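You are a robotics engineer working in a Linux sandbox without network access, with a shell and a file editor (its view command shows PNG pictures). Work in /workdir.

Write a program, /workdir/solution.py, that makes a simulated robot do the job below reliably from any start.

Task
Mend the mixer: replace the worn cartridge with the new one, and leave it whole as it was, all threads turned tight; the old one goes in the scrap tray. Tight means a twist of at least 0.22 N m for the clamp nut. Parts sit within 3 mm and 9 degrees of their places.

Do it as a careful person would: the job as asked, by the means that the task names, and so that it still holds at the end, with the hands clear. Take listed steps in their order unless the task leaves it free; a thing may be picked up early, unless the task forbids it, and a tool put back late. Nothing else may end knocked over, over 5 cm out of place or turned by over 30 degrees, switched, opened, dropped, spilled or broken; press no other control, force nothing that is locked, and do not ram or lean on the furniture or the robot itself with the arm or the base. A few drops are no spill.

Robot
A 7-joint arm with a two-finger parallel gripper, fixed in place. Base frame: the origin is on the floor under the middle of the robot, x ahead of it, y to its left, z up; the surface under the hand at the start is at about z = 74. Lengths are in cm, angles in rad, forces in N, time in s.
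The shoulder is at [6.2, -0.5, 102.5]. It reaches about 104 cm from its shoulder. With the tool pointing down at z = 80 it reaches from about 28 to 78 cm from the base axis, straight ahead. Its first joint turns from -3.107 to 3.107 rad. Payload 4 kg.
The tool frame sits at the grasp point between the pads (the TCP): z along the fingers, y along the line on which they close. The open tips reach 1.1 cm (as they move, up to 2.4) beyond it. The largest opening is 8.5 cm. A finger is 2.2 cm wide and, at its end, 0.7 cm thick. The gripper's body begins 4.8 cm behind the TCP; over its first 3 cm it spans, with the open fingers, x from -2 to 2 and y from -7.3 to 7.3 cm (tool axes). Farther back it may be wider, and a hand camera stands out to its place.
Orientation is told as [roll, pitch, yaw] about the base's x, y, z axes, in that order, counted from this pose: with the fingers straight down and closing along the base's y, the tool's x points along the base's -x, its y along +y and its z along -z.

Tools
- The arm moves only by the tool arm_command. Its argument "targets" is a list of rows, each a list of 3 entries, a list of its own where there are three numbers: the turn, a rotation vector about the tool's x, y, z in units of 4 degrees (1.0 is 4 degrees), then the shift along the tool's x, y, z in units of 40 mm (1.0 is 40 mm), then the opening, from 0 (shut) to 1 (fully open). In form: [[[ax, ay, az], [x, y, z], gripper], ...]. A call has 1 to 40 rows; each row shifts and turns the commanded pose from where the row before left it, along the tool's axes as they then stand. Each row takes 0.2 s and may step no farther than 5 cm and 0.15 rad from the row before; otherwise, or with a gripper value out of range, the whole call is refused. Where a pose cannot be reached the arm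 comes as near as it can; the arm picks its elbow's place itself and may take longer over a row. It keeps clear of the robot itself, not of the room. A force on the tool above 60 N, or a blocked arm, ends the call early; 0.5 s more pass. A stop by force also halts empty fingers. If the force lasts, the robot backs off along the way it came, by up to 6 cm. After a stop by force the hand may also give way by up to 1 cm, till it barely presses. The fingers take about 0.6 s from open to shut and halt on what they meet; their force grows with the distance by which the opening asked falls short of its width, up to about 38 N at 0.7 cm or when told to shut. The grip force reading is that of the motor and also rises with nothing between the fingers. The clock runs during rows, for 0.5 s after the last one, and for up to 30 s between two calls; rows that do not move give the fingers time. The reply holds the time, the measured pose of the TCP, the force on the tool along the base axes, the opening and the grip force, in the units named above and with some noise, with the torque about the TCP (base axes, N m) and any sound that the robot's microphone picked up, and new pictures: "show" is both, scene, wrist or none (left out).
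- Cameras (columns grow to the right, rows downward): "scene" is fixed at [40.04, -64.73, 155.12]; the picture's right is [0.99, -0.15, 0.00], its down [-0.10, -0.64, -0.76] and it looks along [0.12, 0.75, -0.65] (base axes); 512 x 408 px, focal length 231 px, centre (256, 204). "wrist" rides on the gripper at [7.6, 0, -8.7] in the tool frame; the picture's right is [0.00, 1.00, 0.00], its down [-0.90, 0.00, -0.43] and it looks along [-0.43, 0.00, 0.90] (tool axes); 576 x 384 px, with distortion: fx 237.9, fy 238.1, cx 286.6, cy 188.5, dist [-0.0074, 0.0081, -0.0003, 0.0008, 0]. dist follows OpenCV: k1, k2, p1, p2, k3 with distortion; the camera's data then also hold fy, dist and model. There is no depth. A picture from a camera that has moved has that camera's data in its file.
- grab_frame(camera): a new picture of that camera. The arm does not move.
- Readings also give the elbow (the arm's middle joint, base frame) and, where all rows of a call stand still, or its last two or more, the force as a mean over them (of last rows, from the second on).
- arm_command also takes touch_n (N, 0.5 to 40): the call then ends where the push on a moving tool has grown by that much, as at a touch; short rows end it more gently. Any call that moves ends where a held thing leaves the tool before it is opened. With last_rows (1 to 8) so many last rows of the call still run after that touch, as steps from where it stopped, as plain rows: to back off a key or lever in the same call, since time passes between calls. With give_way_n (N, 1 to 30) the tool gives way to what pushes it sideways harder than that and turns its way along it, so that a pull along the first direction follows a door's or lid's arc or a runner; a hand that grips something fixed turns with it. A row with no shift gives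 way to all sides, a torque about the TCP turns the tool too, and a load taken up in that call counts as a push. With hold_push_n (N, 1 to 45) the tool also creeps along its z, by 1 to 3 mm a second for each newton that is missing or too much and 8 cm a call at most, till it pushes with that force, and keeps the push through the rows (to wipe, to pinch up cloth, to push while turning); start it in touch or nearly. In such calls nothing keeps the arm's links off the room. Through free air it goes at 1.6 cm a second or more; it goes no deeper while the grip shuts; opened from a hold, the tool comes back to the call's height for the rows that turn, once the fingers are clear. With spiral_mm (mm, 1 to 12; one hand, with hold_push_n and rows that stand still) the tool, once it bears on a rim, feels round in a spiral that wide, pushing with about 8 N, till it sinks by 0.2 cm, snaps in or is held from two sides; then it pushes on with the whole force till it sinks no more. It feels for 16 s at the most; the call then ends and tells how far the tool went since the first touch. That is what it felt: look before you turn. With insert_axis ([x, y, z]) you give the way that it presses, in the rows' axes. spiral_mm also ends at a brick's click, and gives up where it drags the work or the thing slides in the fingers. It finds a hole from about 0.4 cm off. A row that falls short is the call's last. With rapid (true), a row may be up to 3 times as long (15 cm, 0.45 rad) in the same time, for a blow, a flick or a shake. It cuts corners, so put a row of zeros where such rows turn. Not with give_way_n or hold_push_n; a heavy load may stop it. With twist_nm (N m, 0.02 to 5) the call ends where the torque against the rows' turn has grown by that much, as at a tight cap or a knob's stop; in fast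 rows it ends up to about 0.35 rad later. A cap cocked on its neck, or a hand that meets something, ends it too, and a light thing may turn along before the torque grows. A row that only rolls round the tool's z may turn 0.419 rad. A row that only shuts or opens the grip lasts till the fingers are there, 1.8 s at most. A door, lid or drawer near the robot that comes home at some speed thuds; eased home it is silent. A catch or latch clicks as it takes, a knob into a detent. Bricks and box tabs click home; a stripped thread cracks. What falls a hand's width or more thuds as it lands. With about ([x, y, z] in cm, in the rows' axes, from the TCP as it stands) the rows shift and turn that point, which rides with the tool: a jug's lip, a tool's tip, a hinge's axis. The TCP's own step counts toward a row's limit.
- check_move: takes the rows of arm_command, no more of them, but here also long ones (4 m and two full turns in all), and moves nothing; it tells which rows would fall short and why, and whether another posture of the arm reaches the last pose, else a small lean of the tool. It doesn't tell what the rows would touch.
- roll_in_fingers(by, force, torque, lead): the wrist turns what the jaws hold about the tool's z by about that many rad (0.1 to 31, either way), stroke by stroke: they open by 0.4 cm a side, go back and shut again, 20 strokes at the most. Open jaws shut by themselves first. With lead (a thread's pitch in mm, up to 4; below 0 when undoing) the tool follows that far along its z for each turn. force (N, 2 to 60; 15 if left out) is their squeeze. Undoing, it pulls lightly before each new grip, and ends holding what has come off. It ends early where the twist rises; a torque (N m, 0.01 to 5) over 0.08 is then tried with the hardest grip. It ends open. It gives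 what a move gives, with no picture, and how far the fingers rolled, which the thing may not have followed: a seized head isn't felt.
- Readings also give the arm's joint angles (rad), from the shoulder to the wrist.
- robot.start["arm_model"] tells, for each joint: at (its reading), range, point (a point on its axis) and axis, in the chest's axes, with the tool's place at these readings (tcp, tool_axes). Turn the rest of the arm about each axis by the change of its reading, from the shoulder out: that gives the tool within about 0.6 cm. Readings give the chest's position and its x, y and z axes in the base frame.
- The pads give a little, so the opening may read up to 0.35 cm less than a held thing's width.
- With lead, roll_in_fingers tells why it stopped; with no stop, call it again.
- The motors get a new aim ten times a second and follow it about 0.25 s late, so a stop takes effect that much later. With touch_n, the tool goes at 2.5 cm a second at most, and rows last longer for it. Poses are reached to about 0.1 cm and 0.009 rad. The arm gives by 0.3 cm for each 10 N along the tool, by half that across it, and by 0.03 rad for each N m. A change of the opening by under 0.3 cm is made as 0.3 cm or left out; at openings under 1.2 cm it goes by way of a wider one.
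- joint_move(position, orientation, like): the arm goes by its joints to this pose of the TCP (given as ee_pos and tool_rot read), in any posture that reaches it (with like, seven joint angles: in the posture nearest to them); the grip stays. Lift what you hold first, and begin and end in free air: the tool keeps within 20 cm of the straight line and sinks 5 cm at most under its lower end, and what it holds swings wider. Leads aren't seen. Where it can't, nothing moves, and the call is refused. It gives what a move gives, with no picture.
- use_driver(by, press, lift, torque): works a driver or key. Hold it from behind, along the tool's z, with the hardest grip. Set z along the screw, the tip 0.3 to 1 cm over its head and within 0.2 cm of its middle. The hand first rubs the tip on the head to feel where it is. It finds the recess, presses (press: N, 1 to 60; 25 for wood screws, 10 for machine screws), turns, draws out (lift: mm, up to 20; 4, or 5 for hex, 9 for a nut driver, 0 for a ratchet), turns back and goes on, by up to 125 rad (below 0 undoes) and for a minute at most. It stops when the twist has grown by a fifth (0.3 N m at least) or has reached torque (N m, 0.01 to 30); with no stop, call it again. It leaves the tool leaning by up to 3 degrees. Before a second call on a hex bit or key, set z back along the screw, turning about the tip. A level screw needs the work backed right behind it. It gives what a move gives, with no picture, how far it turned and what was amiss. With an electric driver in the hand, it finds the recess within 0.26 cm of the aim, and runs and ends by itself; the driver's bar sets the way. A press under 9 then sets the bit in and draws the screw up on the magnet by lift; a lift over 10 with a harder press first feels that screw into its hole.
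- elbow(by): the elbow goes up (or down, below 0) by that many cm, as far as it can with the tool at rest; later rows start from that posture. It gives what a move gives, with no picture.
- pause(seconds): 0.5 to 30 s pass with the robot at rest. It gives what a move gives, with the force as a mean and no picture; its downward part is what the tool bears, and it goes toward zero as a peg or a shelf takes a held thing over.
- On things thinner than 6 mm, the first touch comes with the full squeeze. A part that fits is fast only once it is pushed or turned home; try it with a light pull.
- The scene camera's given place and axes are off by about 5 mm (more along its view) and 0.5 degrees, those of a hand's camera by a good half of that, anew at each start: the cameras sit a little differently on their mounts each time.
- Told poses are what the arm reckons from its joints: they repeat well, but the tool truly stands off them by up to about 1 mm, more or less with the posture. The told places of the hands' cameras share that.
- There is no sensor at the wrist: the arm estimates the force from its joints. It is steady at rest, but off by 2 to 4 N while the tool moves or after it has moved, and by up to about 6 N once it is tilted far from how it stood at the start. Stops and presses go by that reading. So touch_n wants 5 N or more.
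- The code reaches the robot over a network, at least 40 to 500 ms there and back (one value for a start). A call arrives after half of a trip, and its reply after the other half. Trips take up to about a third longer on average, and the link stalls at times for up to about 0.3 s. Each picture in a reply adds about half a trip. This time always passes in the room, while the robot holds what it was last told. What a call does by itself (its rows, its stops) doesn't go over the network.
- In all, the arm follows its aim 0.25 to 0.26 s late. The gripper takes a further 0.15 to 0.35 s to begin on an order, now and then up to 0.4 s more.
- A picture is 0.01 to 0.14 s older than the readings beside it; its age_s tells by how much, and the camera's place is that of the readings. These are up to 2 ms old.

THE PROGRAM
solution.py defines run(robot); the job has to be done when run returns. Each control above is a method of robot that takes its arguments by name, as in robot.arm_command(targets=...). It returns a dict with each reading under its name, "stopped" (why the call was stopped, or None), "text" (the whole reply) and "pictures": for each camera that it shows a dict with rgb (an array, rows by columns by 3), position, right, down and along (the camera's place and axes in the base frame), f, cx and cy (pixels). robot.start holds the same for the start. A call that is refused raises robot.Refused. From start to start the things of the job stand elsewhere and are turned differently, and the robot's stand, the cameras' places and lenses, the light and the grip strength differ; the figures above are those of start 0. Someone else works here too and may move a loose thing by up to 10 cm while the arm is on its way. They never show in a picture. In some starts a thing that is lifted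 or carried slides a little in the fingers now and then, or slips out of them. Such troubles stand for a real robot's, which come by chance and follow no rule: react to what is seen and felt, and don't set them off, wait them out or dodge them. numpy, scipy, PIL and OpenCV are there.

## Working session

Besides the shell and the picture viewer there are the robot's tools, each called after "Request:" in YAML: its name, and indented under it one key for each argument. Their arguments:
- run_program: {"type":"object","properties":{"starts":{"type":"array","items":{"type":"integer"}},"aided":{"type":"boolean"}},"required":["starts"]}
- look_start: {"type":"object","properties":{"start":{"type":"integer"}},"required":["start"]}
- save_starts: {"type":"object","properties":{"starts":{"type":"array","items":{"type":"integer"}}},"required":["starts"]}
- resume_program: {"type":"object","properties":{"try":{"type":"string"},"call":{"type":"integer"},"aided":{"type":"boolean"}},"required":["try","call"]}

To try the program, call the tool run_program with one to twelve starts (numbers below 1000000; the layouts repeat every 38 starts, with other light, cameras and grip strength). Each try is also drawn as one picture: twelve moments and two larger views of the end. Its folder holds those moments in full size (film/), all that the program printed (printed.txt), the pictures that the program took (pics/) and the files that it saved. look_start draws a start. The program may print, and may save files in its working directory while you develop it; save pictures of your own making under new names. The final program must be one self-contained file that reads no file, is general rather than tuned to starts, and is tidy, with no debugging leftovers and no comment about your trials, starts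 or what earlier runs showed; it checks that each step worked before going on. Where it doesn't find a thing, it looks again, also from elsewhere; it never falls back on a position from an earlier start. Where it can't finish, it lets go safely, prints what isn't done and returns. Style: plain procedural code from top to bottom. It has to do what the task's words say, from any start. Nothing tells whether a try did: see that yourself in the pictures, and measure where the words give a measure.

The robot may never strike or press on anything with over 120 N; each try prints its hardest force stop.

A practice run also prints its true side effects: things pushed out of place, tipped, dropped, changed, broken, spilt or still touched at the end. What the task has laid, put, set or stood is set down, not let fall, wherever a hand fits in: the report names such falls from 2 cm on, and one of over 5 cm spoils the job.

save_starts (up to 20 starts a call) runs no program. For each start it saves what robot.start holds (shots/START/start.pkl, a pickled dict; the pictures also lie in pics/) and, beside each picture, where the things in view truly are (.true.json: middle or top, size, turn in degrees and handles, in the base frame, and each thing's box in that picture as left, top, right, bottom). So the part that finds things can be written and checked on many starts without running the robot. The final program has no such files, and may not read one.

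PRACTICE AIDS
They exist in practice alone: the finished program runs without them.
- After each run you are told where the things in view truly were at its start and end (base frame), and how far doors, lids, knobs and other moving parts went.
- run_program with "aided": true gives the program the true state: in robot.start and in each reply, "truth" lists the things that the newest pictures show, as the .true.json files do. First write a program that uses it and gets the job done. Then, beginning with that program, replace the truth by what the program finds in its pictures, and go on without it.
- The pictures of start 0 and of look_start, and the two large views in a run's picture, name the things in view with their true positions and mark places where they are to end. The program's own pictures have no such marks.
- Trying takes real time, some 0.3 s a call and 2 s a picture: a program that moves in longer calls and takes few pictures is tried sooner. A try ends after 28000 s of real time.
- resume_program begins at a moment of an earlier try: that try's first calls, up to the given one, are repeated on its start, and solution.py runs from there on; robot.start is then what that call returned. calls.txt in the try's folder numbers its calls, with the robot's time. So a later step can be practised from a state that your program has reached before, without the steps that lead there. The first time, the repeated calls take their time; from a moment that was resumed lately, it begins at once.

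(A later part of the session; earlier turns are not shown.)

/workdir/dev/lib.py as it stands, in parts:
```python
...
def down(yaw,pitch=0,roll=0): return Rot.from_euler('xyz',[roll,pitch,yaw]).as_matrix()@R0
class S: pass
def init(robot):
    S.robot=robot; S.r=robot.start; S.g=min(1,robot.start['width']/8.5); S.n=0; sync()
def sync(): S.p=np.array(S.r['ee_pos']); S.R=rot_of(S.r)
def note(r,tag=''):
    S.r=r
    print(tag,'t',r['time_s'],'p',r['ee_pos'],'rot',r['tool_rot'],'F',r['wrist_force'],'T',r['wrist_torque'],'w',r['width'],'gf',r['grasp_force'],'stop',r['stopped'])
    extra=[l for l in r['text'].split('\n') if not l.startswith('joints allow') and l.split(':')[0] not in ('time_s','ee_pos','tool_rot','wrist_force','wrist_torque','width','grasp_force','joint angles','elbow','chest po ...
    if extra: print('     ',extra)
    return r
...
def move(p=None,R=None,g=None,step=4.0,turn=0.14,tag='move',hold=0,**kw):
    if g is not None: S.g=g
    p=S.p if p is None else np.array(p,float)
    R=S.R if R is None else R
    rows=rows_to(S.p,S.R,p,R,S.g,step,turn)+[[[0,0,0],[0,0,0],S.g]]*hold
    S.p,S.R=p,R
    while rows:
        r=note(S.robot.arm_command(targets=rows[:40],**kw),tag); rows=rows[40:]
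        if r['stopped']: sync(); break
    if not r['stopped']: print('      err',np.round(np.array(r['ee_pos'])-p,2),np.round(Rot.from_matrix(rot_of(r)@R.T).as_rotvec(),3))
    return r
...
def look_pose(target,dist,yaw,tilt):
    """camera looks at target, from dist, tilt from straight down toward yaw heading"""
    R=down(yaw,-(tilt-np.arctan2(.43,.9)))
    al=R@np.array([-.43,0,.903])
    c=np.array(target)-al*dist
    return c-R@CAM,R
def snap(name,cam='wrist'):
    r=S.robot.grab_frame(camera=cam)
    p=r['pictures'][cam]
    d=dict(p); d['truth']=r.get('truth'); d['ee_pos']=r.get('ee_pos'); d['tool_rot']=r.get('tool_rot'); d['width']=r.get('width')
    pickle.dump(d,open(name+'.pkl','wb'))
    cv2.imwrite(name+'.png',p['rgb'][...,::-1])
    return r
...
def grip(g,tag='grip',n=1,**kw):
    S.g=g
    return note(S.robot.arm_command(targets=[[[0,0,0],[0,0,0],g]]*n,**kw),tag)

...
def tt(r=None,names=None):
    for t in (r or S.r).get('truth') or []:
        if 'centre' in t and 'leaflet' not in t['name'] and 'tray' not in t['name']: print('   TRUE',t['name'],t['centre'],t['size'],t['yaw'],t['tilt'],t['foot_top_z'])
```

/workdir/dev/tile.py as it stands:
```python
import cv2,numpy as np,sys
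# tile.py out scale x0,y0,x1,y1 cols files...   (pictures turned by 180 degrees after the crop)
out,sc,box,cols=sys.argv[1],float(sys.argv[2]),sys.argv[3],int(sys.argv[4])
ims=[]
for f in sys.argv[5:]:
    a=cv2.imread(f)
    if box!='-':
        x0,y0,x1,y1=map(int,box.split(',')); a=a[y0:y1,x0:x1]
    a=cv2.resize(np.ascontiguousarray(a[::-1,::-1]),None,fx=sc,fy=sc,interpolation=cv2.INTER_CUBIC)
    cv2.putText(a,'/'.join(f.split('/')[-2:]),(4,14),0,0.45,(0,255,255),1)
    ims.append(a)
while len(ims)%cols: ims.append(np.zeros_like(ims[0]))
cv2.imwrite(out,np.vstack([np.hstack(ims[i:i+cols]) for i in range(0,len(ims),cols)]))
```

View /workdir/pics/t.png

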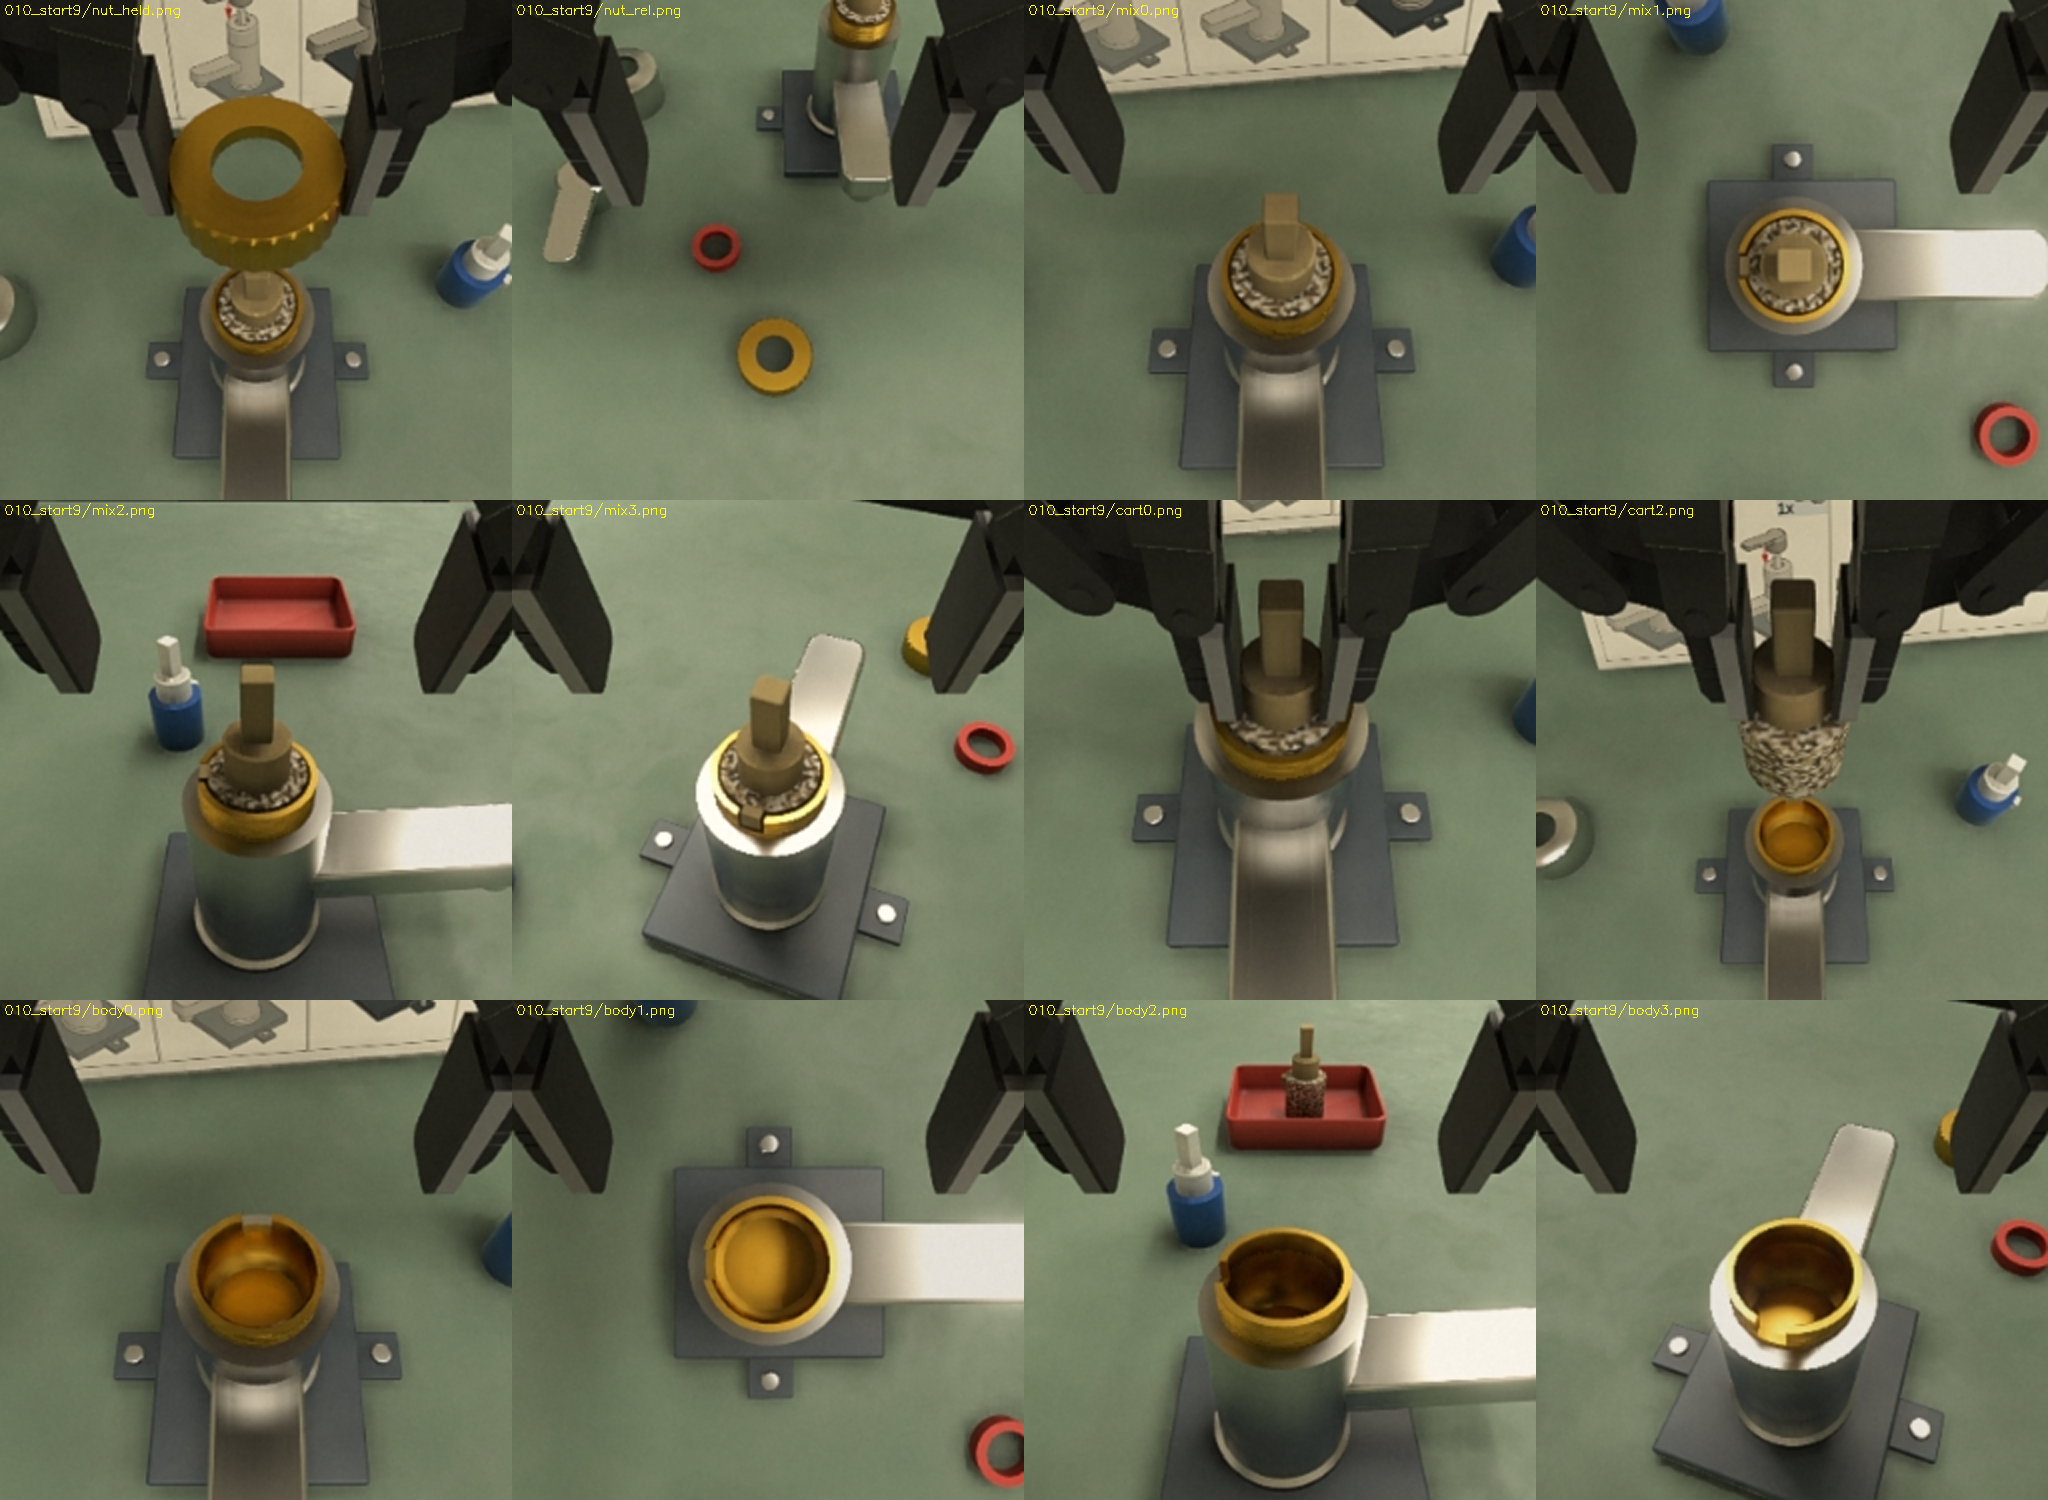

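```bash
cd /workdir; python3 - <<'EOF'
s=open('dev/lib.py').read()
s=s.replace("not l.startswith('joints allow') and","not l.startswith('joints allow') and not l.startswith('stopped') and not l.startswith('mean f') and")
s=s.replace("'stop',r['stopped'])","'stop',(r['stopped'] or '')[:110])")
s=s.replace("    if not r['stopped']: print('      err'","    if 0: print('      err'")
s=s.replace("if 'centre' in t and","if (names is None or any(n in t['name'] for n in names.split())) and 'centre' in t and")
open('dev/lib.py','w').write(s)
EOF
cat > dev/e9.py <<'EOF'
def run(robot):
    init(robot); S.g=0.5
    D=down(0)
    C=np.array([67.99,-10.28,0]); Z=np.array([0,0,1.])
    Y=down(np.radians(-125))
    for i,(d,tilt) in enumerate([(16,0.45),(14,0)]):
        p,R=look_pose(C+79*Z,d,np.radians(-125),tilt); move(p+8*Z,R,1); move(p,R); r=snap(f'new{i}')
    move(C+88*Z,Y,0.5)
    move(C+81.9*Z,Y,step=2)
    grip(0,n=2)
    move(C+96*Z,Y)
    tt(snap('new_held'),'new')
    move([62.5,4,96],D)
    move([62.5,4,93.5],D,step=1)
    tt(snap('new_over'),'new')
    for k in range(14):
        r=move(S.p-0.4*Z,step=0.2,tag='down')
        if r['wrist_force'][2]>35: break
    tt(snap('new_in'),'new')
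    grip(0.5,n=2)
    move([62.5,4,96],D)
    tt(snap('new_rel'),'new')
    move([42,9.8,96],D,0.8)
    move([42,9.8,76.62],D)
    grip(0,n=2)
    move([42,9.8,96],D)
    move([62.5,4,96],D)
    tt(snap('nut_held'),'nut')
    move([62.5,4,88.5],D,step=2)
    move([62.5,4,86],D,step=0.2,touch_n=6)
    tt(snap('nut_on'),'nut')
EOF
cat dev/lib.py dev/e9.py > solution.py
```

```text
(no output)
```

Request:
resume_program:
  try: "010_start9"
  call: 139
  aided: true

```text
start 9: the program ran to its end; ended at 403 s after 41 calls; force stops 0; side effects: mx nut is still touched; picture: runs/011_start9/film.png
truly, at the start (base frame, cm): new cartridge middle [67.9, -10.4, 77.9], turned 145.0 degrees; mixer lever middle [59.7, 4.0, 88.6], turned -90.0 degrees; trim dome middle [62.5, 4.0, 85.2], turned -90.0 degrees; scrap tray top [60.5, -26.0, 74.4], turned -90.0 degrees
truly, at the end (base frame, cm): new cartridge middle [62.7, 4.0, 85.1], turned -90.0 degrees; limit ring middle [50.1, 14.0, 74.5], turned -90.0 degrees; mixer lever middle [52.3, 24.0, 75.8], turned -90.0 degrees; clamp nut middle [62.5, 4.1, 85.6], turned 77.0 degrees; trim dome middle [65.1, 22.0, 75.7], turned -91.0 degrees; worn cartridge middle [60.6, -26.1, 78.3], turned -89.0 degrees; scrap tray top [60.5, -26.0, 74.4], turned -90.0 degrees; mixer leaflet middle [92.7, 1.6, 87.3], turned -84.0 degrees; scrap tray middle [60.5, -26.0, 75.5], turned -90.0 degrees
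03, -0.007] F [-3.7, -1.2, 12.7] T [0.01, 0.35, 0.11] w 1.01 gf 40.5 stop 
down t 376.1 p [62.47, 4.03, 91.18] rot [-0.002, 0.002, -0.007] F [-4.7, -1.2, 14.7] T [-0.13, 0.32, 0.06] w 1.01 gf 40.9 stop 
down t 377.4 p [62.45, 4.03, 90.85] rot [-0.002, 0.0, -0.007] F [-4.4, -1.2, 15.3] T [-0.13, 0.32, 0.02] w 1.01 gf 40.8 stop 
down t 378.6 p [62.45, 4.02, 90.6] rot [-0.002, 0.0, -0.007] F [-5.3, -0.5, 16.2] T [-0.22, 0.2, -0.01] w 1.01 gf 41.1 stop 
down t 379.9 p [62.48, 4.04, 90.19] rot [-0.002, 0.002, -0.007] F [-6.0, -0.9, 17.8] T [-0.21, 0.1, 0.0] w 1.01 gf 40.5 stop 
down t 381.2 p [62.46, 4.05, 89.81] rot [-0.002, 0.0, -0.007] F [-5.6, -1.2, 17.5] T [-0.15, 0.27, -0.09] w 1.01 gf 40.6 stop 
down t 382.5 p [62.47, 4.04, 89.41] rot [-0.002, 0.0, -0.007] F [-6.1, -1.7, 16.9] T [-0.11, 0.22, -0.03] w 1.01 gf 40.4 stop 
down t 383.8 p [62.49, 4.04, 89.06] rot [-0.002, 0.0, -0.005] F [-5.8, -1.8, 16.8] T [-0.1, 0.3, 0.04] w 1.01 gf 40.8 stop 
   TRUE new cartridge [62.7, 4.0, 85.1] [3.5, 3.8, 7.8] -90.0 0 [81.2, 89.0]
grip t 386.1 p [62.48, 4.03, 89.04] rot [-0.002, 0.0, -0.007] F [0.1, -0.7, 1.2] T [-0.04, 0.03, 0.04] w 4.27 gf 0.0 stop 
move t 387.6 p [62.57, 4.05, 96.25] rot [-0.001, -0.002, -0.005] F [-0.8, -0.1, -1.2] T [-0.09, -0.09, -0.1] w 4.27 gf 0.2 stop 
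   TRUE new cartridge [62.7, 4.0, 85.1] [3.5, 3.8, 7.8] -90.0 0 [81.2, 89.0]
move t 389.9 p [41.99, 9.8, 96.28] rot [-0.002, -0.004, -0.007] F [0.9, -2.2, -0.9] T [0.15, 0.06, -0.05] w 6.79 gf 0.1 stop 
move t 391.6 p [41.97, 9.98, 76.72] rot [-0.002, 0.002, -0.006] F [-0.3, -0.1, 0.7] T [-0.1, -0.03, -0.01] w 6.77 gf 0.1 stop 
grip t 393.6 p [41.97, 9.96, 76.82] rot [-0.002, 0.0, -0.006] F [-0.4, -0.6, 1.0] T [-0.08, -0.1, -0.03] w 4.73 gf 40.4 stop 
move t 396.0 p [42.05, 9.9, 96.13] rot [0.002, 0.003, -0.004] F [0.1, -0.7, -0.3] T [-0.08, -0.07, -0.12] w 4.73 gf 40.8 stop 
move t 398.6 p [62.51, 4.12, 96.16] rot [0.002, 0.002, -0.004] F [-0.3, -3.0, 0.7] T [0.23, -0.05, 0.0] w 4.73 gf 40.6 stop 
   TRUE clamp nut [62.5, 4.1, 94.2] [4.8, 4.8, 1.7] 77.0 0 [93.3, 95.1]
move t 400.5 p [62.49, 4.09, 88.66] rot [0.002, 0.003, -0.004] F [0.0, -1.0, 0.6] T [-0.03, 0.0, -0.02] w 4.73 gf 40.5 stop 
move t 403.1 p [62.49, 4.07, 87.52] rot [0.002, 0.002, -0.004] F [-0.4, -1.0, 1.8] T [0.0, -0.12, -0.04] w 4.73 gf 41.2 stop stopped in row 9: the force on the tool changed by as much as was asked; the commanded pose now lies on the ro
   TRUE clamp nut [62.5, 4.1, 85.6] [4.8, 4.8, 1.7] 77.0 0 [84.7, 86.4]
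```

```bash
cd /workdir; d=runs/011_start9; tail -2 $d/calls.txt; head -30 $d/printed.txt | cut -c1-150;  python3 dev/tile.py pics/t.png 2 160,70,416,320 4 $d/new0.png $d/new1.png $d/new_held.png $d/new_over.png $d/new_in.png $d/new_rel.png $d/nut_held.png $d/nut_on.png
```

```text
179 403.1 s arm_command
180 403.3 s grab_frame
move t 347.4 p [67.58, -10.9, 92.72] rot [-0.003, -0.004, -2.185] F [1.0, 0.0, 1.0] T [-0.23, 0.11, -0.04] w 8.52 gf 0.1 stop 
move t 349.2 p [67.52, -10.86, 84.71] rot [-0.002, -0.003, -2.183] F [0.9, -1.9, 0.1] T [0.11, 0.11, -0.03] w 8.52 gf 0.0 stop 
move t 350.9 p [66.19, -12.65, 89.94] rot [0.002, 0.445, -2.18] F [-0.3, -0.6, -1.1] T [0.04, -0.11, -0.23] w 8.52 gf 0.1 stop 
move t 352.2 p [66.12, -12.82, 81.89] rot [-0.002, 0.447, -2.183] F [-1.3, -1.1, 0.1] T [-0.1, -0.14, -0.18] w 8.52 gf 0.1 stop 
move t 353.9 p [67.99, -10.36, 88.09] rot [-0.003, 0.0, -2.191] F [0.6, -1.1, -0.4] T [-0.12, 0.1, -0.01] w 4.27 gf 0.0 stop 
move t 355.4 p [68.0, -10.25, 81.91] rot [-0.003, 0.0, -2.181] F [0.2, -0.2, -0.6] T [-0.2, 0.07, -0.04] w 4.27 gf 0.0 stop 
grip t 357.1 p [68.0, -10.2, 81.89] rot [-0.003, 0.0, -2.181] F [0.2, -0.3, -0.7] T [-0.18, 0.07, -0.03] w 1.01 gf 40.5 stop 
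move t 359.4 p [67.99, -10.3, 95.88] rot [-0.003, 0.0, -2.181] F [0.2, -2.4, 0.1] T [0.13, -0.07, -0.16] w 1.01 gf 40.6 stop 
   TRUE new cartridge [67.8, -10.5, 91.9] [3.5, 3.8, 7.8] 145.0 0 [88.0, 95.8]
move t 364.2 p [62.52, 3.99, 96.03] rot [0.002, -0.002, -0.007] F [-0.3, -2.2, -0.6] T [0.22, -0.1, -0.04] w 1.01 gf 40.0 stop 
move t 365.5 p [62.51, 4.0, 93.52] rot [0.002, -0.002, -0.007] F [0.0, -0.3, -0.2] T [-0.12, -0.04, -0.11] w 1.01 gf 40.8 stop 
   TRUE new cartridge [62.7, 4.0, 89.5] [3.5, 3.8, 7.8] -91.0 0 [85.6, 93.5]
down t 367.0 p [62.49, 4.0, 93.15] rot [0.002, -0.002, -0.007] F [0.8, -0.6, -0.7] T [0.01, 0.04, 0.05] w 1.01 gf 40.6 stop 
down t 368.3 p [62.52, 4.03, 92.74] rot [0.0, -0.002, -0.007] F [1.3, -0.3, 0.1] T [0.0, 0.15, 0.12] w 1.01 gf 40.9 stop 
down t 369.6 p [62.5, 3.98, 92.44] rot [0.0, 0.0, -0.007] F [-0.7, -1.4, 2.0] T [-0.07, 0.0, -0.06] w 1.01 gf 40.6 stop 
down t 370.9 p [62.46, 4.0, 91.95] rot [0.0, 0.0, -0.007] F [-0.8, 0.1, 0.3] T [-0.13, 0.08, 0.0] w 1.01 gf 40.5 stop 
down t 372.2 p [62.47, 3.96, 91.61] rot [0.002, 0.002, -0.007] F [-1.1, 0.1, 2.2] T [-0.19, 0.15, -0.06] w 1.01 gf 40.5 stop 
down t 373.5 p [62.47, 4.0, 91.41] rot [0.002, 0.003, -0.007] F [-1.8, -0.8, 5.4] T [0.07, 0.27, 0.1] w 1.01 gf 41.1 stop 
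down t 374.8 p [62.47, 4.01, 91.41] rot [0.0, 0.003, -0.007] F [-3.7, -1.2, 12.7] T [0.01, 0.35, 0.11] w 1.01 gf 40.5 stop 
down t 376.1 p [62.47, 4.03, 91.18] rot [-0.002, 0.002, -0.007] F [-4.7, -1.2, 14.7] T [-0.13, 0.32, 0.06] w 1.01 gf 40.9 stop 
down t 377.4 p [62.45, 4.03, 90.85] rot [-0.002, 0.0, -0.007] F [-4.4, -1.2, 15.3] T [-0.13, 0.32, 0.02] w 1.01 gf 40.8 stop 
down t 378.6 p [62.45, 4.02, 90.6] rot [-0.002, 0.0, -0.007] F [-5.3, -0.5, 16.2] T [-0.22, 0.2, -0.01] w 1.01 gf 41.1 stop 
down t 379.9 p [62.48, 4.04, 90.19] rot [-0.002, 0.002, -0.007] F [-6.0, -0.9, 17.8] T [-0.21, 0.1, 0.0] w 1.01 gf 40.5 stop 
down t 381.2 p [62.46, 4.05, 89.81] rot [-0.002, 0.0, -0.007] F [-5.6, -1.2, 17.5] T [-0.15, 0.27, -0.09] w 1.01 gf 40.6 stop 
down t 382.5 p [62.47, 4.04, 89.41] rot [-0.002, 0.0, -0.007] F [-6.1, -1.7, 16.9] T [-0.11, 0.22, -0.03] w 1.01 gf 40.4 stop 
down t 383.8 p [62.49, 4.04, 89.06] rot [-0.002, 0.0, -0.005] F [-5.8, -1.8, 16.8] T [-0.1, 0.3, 0.04] w 1.01 gf 40.8 stop 
   TRUE new cartridge [62.7, 4.0, 85.1] [3.5, 3.8, 7.8] -90.0 0 [81.2, 89.0]
grip t 386.1 p [62.48, 4.03, 89.04] rot [-0.002, 0.0, -0.007] F [0.1, -0.7, 1.2] T [-0.04, 0.03, 0.04] w 4.27 gf 0.0 stop 
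move t 387.6 p [62.57, 4.05, 96.25] rot [-0.001, -0.002, -0.005] F [-0.8, -0.1, -1.2] T [-0.09, -0.09, -0.1] w 4.27 gf 0.2 stop 
   TRUE new cartridge [62.7, 4.0, 85.1] [3.5, 3.8, 7.8] -90.0 0 [81.2, 89.0]
```

View /workdir/pics/t.png

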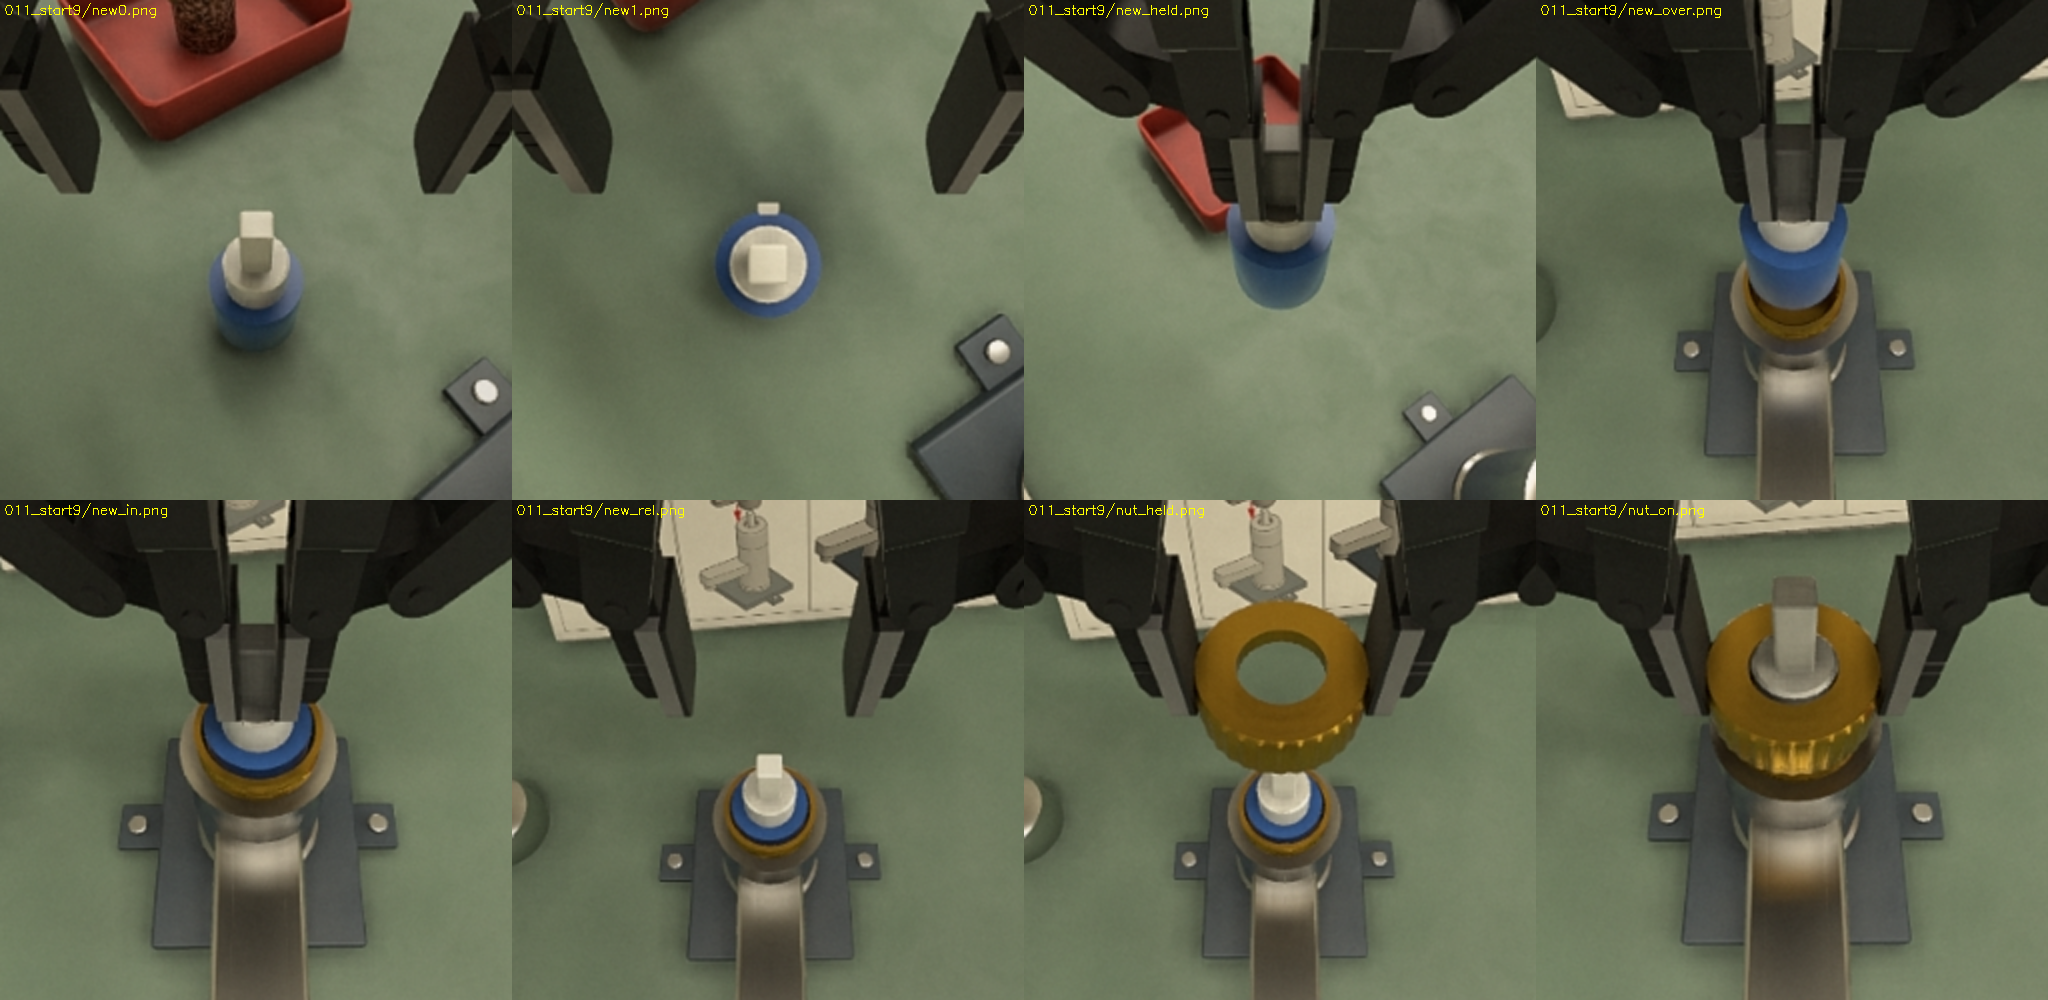

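```bash
cd /workdir; cat > dev/e10.py <<'EOF'
def run(robot):
    init(robot); S.g=0
    D=down(0); Z=np.array([0,0,1.])
    for k in range(6):
        r=note(robot.roll_in_fingers(by=12,force=30,lead=2,torque=0.35),'roll'); sync()
        tt(snap(f'nut{k}'),'nut new')
        if r['stopped']: break
    S.g=0.8
    move([62.5,4,86.1],down(-0.5))
    grip(0,n=2)
    for k in range(6):
        note(robot.arm_command(targets=[[[0,0,0.1],[0,0,0],0]]+[[[0,0,0],[0,0,0],0]]*2),'tw')
        if abs(S.r['wrist_torque'][2])>0.4: break
    tt(snap('nut_t'),'nut new')
    grip(0.8,n=2); sync()
    move([62.5,4,96],D,0.6)
    move([50.1,14,96],D)
    move([50.1,14,76.6],D)
    grip(0,n=2)
    move([50.1,14,96],D)
    move([62.5,4,96],D)
    move([62.5,4,90],D,step=2)
    tt(snap('ring_over'),'ring')
    move([62.5,4,87],D,step=0.2,touch_n=6); sync()
    tt(snap('ring_on'),'ring')
    grip(0.6,n=2)
    move([62.5,4,96],D,1)
    tt(snap('ring_rel'),'ring')
    move([65.1,22,96],D)
    move([65.1,22,77],D)
    grip(0,n=2)
    move([65.1,22,96],D)
    move([62.5,4,96],D)
    move([62.5,4,88],D,step=2)
    for k in range(14):
        r=move(S.p-0.2*Z,step=0.2,tag='down')
        if r['wrist_force'][2]>38: break
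    tt(snap('dome_on'),'dome')
    grip(1,n=2); sync()
    move([62.5,4,96],D,0.75)
    move([54.98,24,96],D)
    move([54.98,24,76.85],D)
    grip(0,n=2)
    move([54.98,24,96],D)
    move([62.5,4,96],D)
    move([62.5,4,92.5],D,step=2)
    for k in range(14):
        r=move(S.p-0.3*Z,step=0.3,tag='down')
        if r['wrist_force'][2]>25: break
    tt(snap('lever_on'),'lever')
    grip(0.75,n=2); sync()
    move([62.5,4,100],D,0.75)
    tt(snap('end'))
EOF
cat dev/lib.py dev/e10.py > solution.py
```

```text
(no output)
```

Request:
resume_program:
  try: "011_start9"
  call: 179
  aided: true

```text
start 9: the program ran to its end; ended at 609 s after 58 calls; force stops 0; side effects: none; picture: runs/012_start9/film.png
truly, at the start (base frame, cm): new cartridge middle [67.9, -10.4, 77.9], turned 145.0 degrees; mixer lever middle [59.7, 4.0, 88.6], turned -90.0 degrees; trim dome middle [62.5, 4.0, 85.2], turned -90.0 degrees; scrap tray top [60.5, -26.0, 74.4], turned -90.0 degrees
truly, at the end (base frame, cm): limit ring middle [62.6, 4.0, 85.8], turned -90.0 degrees; mixer lever middle [52.7, 10.9, 75.3], turned -144.0 degrees; clamp nut middle [62.5, 4.0, 84.4], turned 123.0 degrees; trim dome middle [62.6, 2.8, 86.7], turned -100.0 degrees; worn cartridge middle [60.6, -26.1, 78.3], turned -89.0 degrees; scrap tray top [60.5, -26.0, 74.4], turned -90.0 degrees; mixer leaflet middle [92.7, 1.6, 87.3], turned -84.0 degrees; scrap tray middle [60.5, -26.0, 75.5], turned -90.0 degrees
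p [62.47, 2.83, 88.2] rot [0.025, -0.016, 0.003] F [-3.6, -2.0, 33.1] T [0.59, -0.01, 0.01] w 5.52 gf 40.1 stop 
down t 583.9 p [62.47, 2.83, 88.17] rot [0.026, -0.017, 0.004] F [-4.6, -3.6, 36.2] T [0.65, -0.01, 0.03] w 5.52 gf 40.9 stop 
down t 585.0 p [62.48, 2.82, 88.16] rot [0.03, -0.017, 0.005] F [-4.8, -2.6, 37.9] T [0.74, 0.01, 0.04] w 5.52 gf 40.7 stop 
down t 586.0 p [62.48, 2.82, 88.15] rot [0.031, -0.018, 0.005] F [-5.7, -4.1, 41.6] T [0.8, 0.03, 0.05] w 5.52 gf 41.2 stop 
   TRUE trim dome [62.6, 2.8, 87.9] [5.5, 5.5, 3.4] -90.0 3 [86.0, 89.7]
grip t 589.5 p [62.52, 2.69, 88.15] rot [0.001, 0.004, -0.003] F [-0.2, -1.9, 0.3] T [0.04, -0.14, -0.1] w 8.47 gf 0.0 stop 
move t 591.1 p [62.22, 4.1, 93.43] rot [0.0, -0.002, -0.002] F [1.0, -1.5, -0.8] T [0.02, 0.2, -0.11] w 6.41 gf 0.1 stop 
move t 593.0 p [54.7, 24.03, 93.43] rot [-0.003, -0.004, -0.002] F [1.0, -1.7, 1.2] T [-0.03, 0.13, -0.12] w 6.41 gf 0.1 stop 
move t 595.4 p [54.84, 24.04, 75.94] rot [-0.002, -0.005, 0.0] F [-5.7, -6.7, 31.9] T [-0.2, 0.44, -0.23] w 5.76 gf 13.2 stop 
grip t 597.8 p [54.93, 24.19, 76.26] rot [0.0, -0.005, 0.002] F [-4.5, -4.7, 36.3] T [-0.02, 0.37, -0.13] w 4.01 gf 39.0 stop 
move t 599.6 p [54.7, 24.02, 93.49] rot [0.0, -0.004, 0.003] F [1.7, -2.7, -1.2] T [0.14, 0.16, -0.06] w 4.01 gf 38.2 stop 
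move t 602.3 p [62.24, 4.13, 93.49] rot [0.0, -0.004, 0.003] F [0.8, -1.3, -1.2] T [0.02, 0.09, -0.17] w 4.01 gf 38.3 stop 
move t 603.3 p [62.31, 4.18, 91.64] rot [-0.002, -0.015, 0.002] F [-2.3, -2.4, 26.7] T [-0.05, 0.02, -0.16] w 4.01 gf 37.9 stop 
down t 604.2 p [62.34, 4.21, 91.54] rot [-0.002, -0.019, 0.002] F [-2.4, -2.8, 30.5] T [-0.02, 0.01, -0.15] w 4.01 gf 38.9 stop 
   TRUE mixer lever [59.7, 4.1, 91.1] [4.0, 9.4, 3.5] -87.0 1 [89.2, 93.0]
grip t 607.6 p [62.45, 4.08, 91.53] rot [-0.002, -0.002, 0.002] F [0.8, -0.9, -0.6] T [0.15, 0.15, -0.1] w 6.36 gf 0.0 stop 
      ['heard: thud']
move t 608.9 p [62.27, 4.01, 98.11] rot [0.0, -0.002, 0.002] F [1.7, -0.8, -0.9] T [0.02, 0.23, -0.22] w 6.36 gf 0.0 stop 
   TRUE new cartridge [62.7, 4.0, 84.9] [3.5, 3.8, 7.8] -92.0 0 [81.0, 88.8]
   TRUE limit ring [62.6, 4.0, 85.8] [3.4, 3.4, 1.0] -90.0 0 [85.3, 86.3]
   TRUE mixer lever [52.7, 10.9, 75.3] [4.0, 9.4, 3.5] -144.0 175 [73.2, 77.5]
   TRUE clamp nut [62.5, 4.0, 84.4] [4.8, 4.8, 1.7] 123.0 0 [83.6, 85.3]
   TRUE trim dome [62.6, 2.8, 86.7] [5.5, 5.5, 3.4] -100.0 32 [83.7, 89.8]
   TRUE worn cartridge [60.6, -26.1, 78.3] [3.5, 3.8, 7.8] -89.0 0 [74.4, 82.2]
```

```bash
cd /workdir; d=runs/012_start9; tail -2 $d/calls.txt; cat $d/printed.txt | cut -c1-200 | head -70
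```

```text
236 608.9 s arm_command
237 609.1 s grab_frame
roll t 453.2 p [62.52, 3.99, 87.18] rot [-0.005, -0.003, -2.581] F [-0.5, 0.2, 1.1] T [-0.13, -0.03, -0.14] w 7.01 gf 0.1 stop 
      ['fingers rolled: 12.008', 'strokes: 5']
   TRUE new cartridge [62.7, 4.0, 85.1] [3.5, 3.8, 7.8] -90.0 0 [81.2, 89.0]
   TRUE clamp nut [62.5, 4.0, 84.8] [4.8, 4.8, 1.7] 110.0 0 [84.0, 85.7]
roll t 505.1 p [62.45, 4.09, 86.95] rot [-0.004, -0.003, 1.113] F [-0.8, -0.9, 0.1] T [-0.01, -0.2, -0.09] w 6.96 gf 0.0 stop 
      ['fingers rolled: 12.008', 'strokes: 5']
   TRUE new cartridge [62.7, 4.0, 84.9] [3.5, 3.8, 7.8] -92.0 0 [81.0, 88.8]
   TRUE clamp nut [62.5, 4.0, 84.4] [4.8, 4.8, 1.7] 139.0 0 [83.6, 85.3]
roll t 528.4 p [62.59, 4.08, 86.97] rot [-0.003, 0.005, -2.271] F [0.5, 0.6, -1.4] T [-0.26, 0.02, 0.01] w 6.84 gf 0.1 stop the twist at the wrist rose to the torque asked for
      ['fingers rolled: 0.192', 'strokes: 2']
   TRUE new cartridge [62.7, 4.0, 84.9] [3.5, 3.8, 7.8] -92.0 0 [81.0, 88.8]
   TRUE clamp nut [62.5, 4.0, 84.4] [4.8, 4.8, 1.7] 124.0 0 [83.6, 85.3]
move t 532.0 p [62.48, 4.03, 86.09] rot [0.0, 0.003, -0.499] F [0.4, -1.0, 0.2] T [-0.02, -0.05, -0.05] w 6.84 gf 0.2 stop 
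grip t 534.1 p [62.48, 4.02, 86.09] rot [-0.002, 0.004, -0.498] F [-0.4, -1.6, 0.4] T [0.45, -0.34, 0.03] w 4.75 gf 40.5 stop 
tw t 535.4 p [62.48, 4.02, 86.08] rot [0.0, 0.003, -0.499] F [-0.6, -2.2, 0.4] T [0.34, -0.3, 0.07] w 4.75 gf 40.8 stop 
tw t 536.6 p [62.48, 4.02, 86.07] rot [0.0, 0.002, -0.501] F [1.6, -0.3, 0.5] T [-0.33, 0.13, 0.31] w 4.75 gf 40.6 stop 
tw t 537.9 p [62.48, 4.02, 86.07] rot [0.0, 0.004, -0.506] F [0.6, -1.5, 0.4] T [0.22, -0.26, 0.47] w 4.75 gf 40.6 stop 
   TRUE new cartridge [62.7, 4.0, 84.9] [3.5, 3.8, 7.8] -92.0 0 [81.0, 88.8]
   TRUE clamp nut [62.5, 4.0, 84.4] [4.8, 4.8, 1.7] 124.0 0 [83.6, 85.3]
grip t 539.7 p [62.48, 4.02, 86.07] rot [-0.002, 0.004, -0.519] F [-0.3, -1.0, 0.4] T [0.08, -0.11, -0.15] w 6.79 gf 0.1 stop 
move t 541.9 p [62.53, 3.92, 96.04] rot [0.0, -0.005, 0.002] F [0.5, -0.7, 0.3] T [-0.07, 0.03, -0.11] w 5.09 gf 0.0 stop 
move t 543.5 p [50.1, 13.93, 95.95] rot [-0.002, -0.009, 0.002] F [0.9, -0.8, 0.7] T [0.07, 0.06, -0.07] w 5.09 gf 0.0 stop 
move t 545.3 p [50.15, 13.92, 76.5] rot [0.0, -0.005, 0.001] F [0.6, -1.9, 0.5] T [0.13, -0.04, -0.07] w 5.09 gf 0.0 stop 
grip t 546.8 p [50.16, 13.9, 76.53] rot [0.0, -0.005, 0.001] F [0.5, -1.9, 0.6] T [0.14, -0.05, -0.08] w 3.41 gf 40.7 stop 
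move t 548.5 p [50.12, 13.92, 96.0] rot [0.0, -0.007, 0.002] F [-0.3, -1.1, -0.9] T [0.01, -0.06, -0.13] w 3.41 gf 41.1 stop 
move t 550.7 p [62.53, 3.96, 96.02] rot [0.0, -0.007, 0.002] F [0.5, -2.2, 0.3] T [0.17, -0.01, -0.14] w 3.41 gf 41.1 stop 
move t 552.0 p [62.48, 3.93, 89.94] rot [0.0, -0.005, 0.002] F [0.0, -1.5, 1.2] T [0.03, 0.0, -0.04] w 3.41 gf 40.8 stop 
   TRUE limit ring [62.4, 4.0, 87.9] [3.4, 3.4, 1.0] -90.0 0 [87.4, 88.4]
move t 555.9 p [62.59, 3.98, 87.84] rot [0.0, -0.007, 0.002] F [0.8, -1.6, -0.4] T [0.14, 0.06, -0.03] w 3.41 gf 40.5 stop stopped in row 15: the force on the tool changed by as much as was asked; the
   TRUE limit ring [62.5, 4.0, 85.8] [3.4, 3.4, 1.0] -90.0 0 [85.3, 86.3]
grip t 557.6 p [62.51, 3.97, 87.84] rot [0.0, -0.007, 0.002] F [0.4, -1.2, -1.2] T [0.1, 0.02, -0.03] w 5.09 gf 0.1 stop 
move t 559.6 p [62.46, 3.93, 95.93] rot [0.002, 0.002, 0.002] F [-0.4, -1.6, 0.8] T [0.02, -0.15, -0.11] w 8.52 gf 0.1 stop 
   TRUE limit ring [62.5, 4.0, 85.8] [3.4, 3.4, 1.0] -90.0 0 [85.3, 86.3]
move t 562.3 p [64.93, 20.62, 96.03] rot [0.002, 0.002, 0.002] F [0.5, -1.0, -0.2] T [-0.05, 0.05, -0.09] w 8.52 gf 0.0 stop 
      ['out of reach, approached as far as the arm can: row 5 (row 5: joint 1 at its end (1 is at the shoulder); short by 1.2 cm and 0.0 rad)']
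move t 564.8 p [64.89, 20.76, 77.03] rot [0.002, 0.002, 0.002] F [1.7, -1.1, -0.9] T [-0.05, 0.14, -0.12] w 8.52 gf 0.1 stop 
grip t 566.8 p [64.88, 20.71, 77.04] rot [-0.001, 0.002, 0.002] F [1.8, -0.6, 2.3] T [-0.29, 0.18, -0.1] w 5.47 gf 40.1 stop 
move t 569.2 p [64.92, 20.7, 95.93] rot [0.0, 0.002, 0.002] F [2.2, -1.6, 0.0] T [0.07, 0.23, -0.06] w 5.47 gf 40.3 stop 
move t 571.6 p [62.27, 2.84, 95.97] rot [0.0, 0.002, 0.002] F [-0.3, -0.6, -1.6] T [-0.17, -0.12, -0.17] w 5.47 gf 40.0 stop 
move t 573.1 p [62.3, 2.82, 89.11] rot [0.012, -0.004, 0.003] F [-2.5, -3.3, 19.8] T [0.28, 0.24, 0.14] w 5.52 gf 41.3 stop 
down t 574.2 p [62.36, 2.78, 89.07] rot [0.014, -0.007, 0.003] F [-3.0, -3.2, 22.4] T [0.3, 0.23, 0.09] w 5.52 gf 40.7 stop 
down t 575.3 p [62.37, 2.81, 88.97] rot [0.014, -0.011, 0.002] F [-0.8, -3.0, 22.7] T [0.34, 0.18, 0.05] w 5.52 gf 41.3 stop 
down t 576.3 p [62.38, 2.81, 88.79] rot [0.014, -0.011, 0.002] F [-0.9, -2.4, 22.3] T [0.28, 0.21, -0.02] w 5.52 gf 40.2 stop 
down t 577.4 p [62.44, 2.82, 88.57] rot [0.014, -0.011, 0.002] F [-2.5, -2.0, 23.3] T [0.2, 0.01, -0.07] w 5.52 gf 40.9 stop 
down t 578.5 p [62.43, 2.84, 88.43] rot [0.016, -0.014, 0.002] F [-1.3, -2.5, 24.0] T [0.31, -0.13, -0.03] w 5.52 gf 41.0 stop 
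down t 579.6 p [62.45, 2.86, 88.25] rot [0.016, -0.014, 0.002] F [-1.3, -2.0, 24.3] T [0.33, -0.09, -0.07] w 5.52 gf 40.6 stop 
down t 580.7 p [62.45, 2.86, 88.24] rot [0.018, -0.014, 0.002] F [-2.1, -2.5, 26.8] T [0.39, -0.05, -0.04] w 5.52 gf 40.7 stop 
down t 581.8 p [62.46, 2.86, 88.21] rot [0.021, -0.014, 0.001] F [-2.9, -2.9, 29.9] T [0.49, -0.03, 0.0] w 5.52 gf 41.5 stop 
down t 582.8 p [62.47, 2.83, 88.2] rot [0.025, -0.016, 0.003] F [-3.6, -2.0, 33.1] T [0.59, -0.01, 0.01] w 5.52 gf 40.1 stop 
down t 583.9 p [62.47, 2.83, 88.17] rot [0.026, -0.017, 0.004] F [-4.6, -3.6, 36.2] T [0.65, -0.01, 0.03] w 5.52 gf 40.9 stop 
down t 585.0 p [62.48, 2.82, 88.16] rot [0.03, -0.017, 0.005] F [-4.8, -2.6, 37.9] T [0.74, 0.01, 0.04] w 5.52 gf 40.7 stop 
down t 586.0 p [62.48, 2.82, 88.15] rot [0.031, -0.018, 0.005] F [-5.7, -4.1, 41.6] T [0.8, 0.03, 0.05] w 5.52 gf 41.2 stop 
   TRUE trim dome [62.6, 2.8, 87.9] [5.5, 5.5, 3.4] -90.0 3 [86.0, 89.7]
grip t 589.5 p [62.52, 2.69, 88.15] rot [0.001, 0.004, -0.003] F [-0.2, -1.9, 0.3] T [0.04, -0.14, -0.1] w 8.47 gf 0.0 stop 
move t 591.1 p [62.22, 4.1, 93.43] rot [0.0, -0.002, -0.002] F [1.0, -1.5, -0.8] T [0.02, 0.2, -0.11] w 6.41 gf 0.1 stop 
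move t 593.0 p [54.7, 24.03, 93.43] rot [-0.003, -0.004, -0.002] F [1.0, -1.7, 1.2] T [-0.03, 0.13, -0.12] w 6.41 gf 0.1 stop 
move t 595.4 p [54.84, 24.04, 75.94] rot [-0.002, -0.005, 0.0] F [-5.7, -6.7, 31.9] T [-0.2, 0.44, -0.23] w 5.76 gf 13.2 stop 
grip t 597.8 p [54.93, 24.19, 76.26] rot [0.0, -0.005, 0.002] F [-4.5, -4.7, 36.3] T [-0.02, 0.37, -0.13] w 4.01 gf 39.0 stop 
move t 599.6 p [54.7, 24.02, 93.49] rot [0.0, -0.004, 0.003] F [1.7, -2.7, -1.2] T [0.14, 0.16, -0.06] w 4.01 gf 38.2 stop 
move t 602.3 p [62.24, 4.13, 93.49] rot [0.0, -0.004, 0.003] F [0.8, -1.3, -1.2] T [0.02, 0.09, -0.17] w 4.01 gf 38.3 stop 
move t 603.3 p [62.31, 4.18, 91.64] rot [-0.002, -0.015, 0.002] F [-2.3, -2.4, 26.7] T [-0.05, 0.02, -0.16] w 4.01 gf 37.9 stop 
down t 604.2 p [62.34, 4.21, 91.54] rot [-0.002, -0.019, 0.002] F [-2.4, -2.8, 30.5] T [-0.02, 0.01, -0.15] w 4.01 gf 38.9 stop 
   TRUE mixer lever [59.7, 4.1, 91.1] [4.0, 9.4, 3.5] -87.0 1 [89.2, 93.0]
grip t 607.6 p [62.45, 4.08, 91.53] rot [-0.002, -0.002, 0.002] F [0.8, -0.9, -0.6] T [0.15, 0.15, -0.1] w 6.36 gf 0.0 stop 
      ['heard: thud']
move t 608.9 p [62.27, 4.01, 98.11] rot [0.0, -0.002, 0.002] F [1.7, -0.8, -0.9] T [0.02, 0.23, -0.22] w 6.36 gf 0.0 stop 
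   TRUE new cartridge [62.7, 4.0, 84.9] [3.5, 3.8, 7.8] -92.0 0 [81.0, 88.8]
   TRUE limit ring [62.6, 4.0, 85.8] [3.4, 3.4, 1.0] -90.0 0 [85.3, 86.3]
   TRUE mixer lever [52.7, 10.9, 75.3] [4.0, 9.4, 3.5] -144.0 175 [73.2, 77.5]
   TRUE clamp nut [62.5, 4.0, 84.4] [4.8, 4.8, 1.7] 123.0 0 [83.6, 85.3]
```

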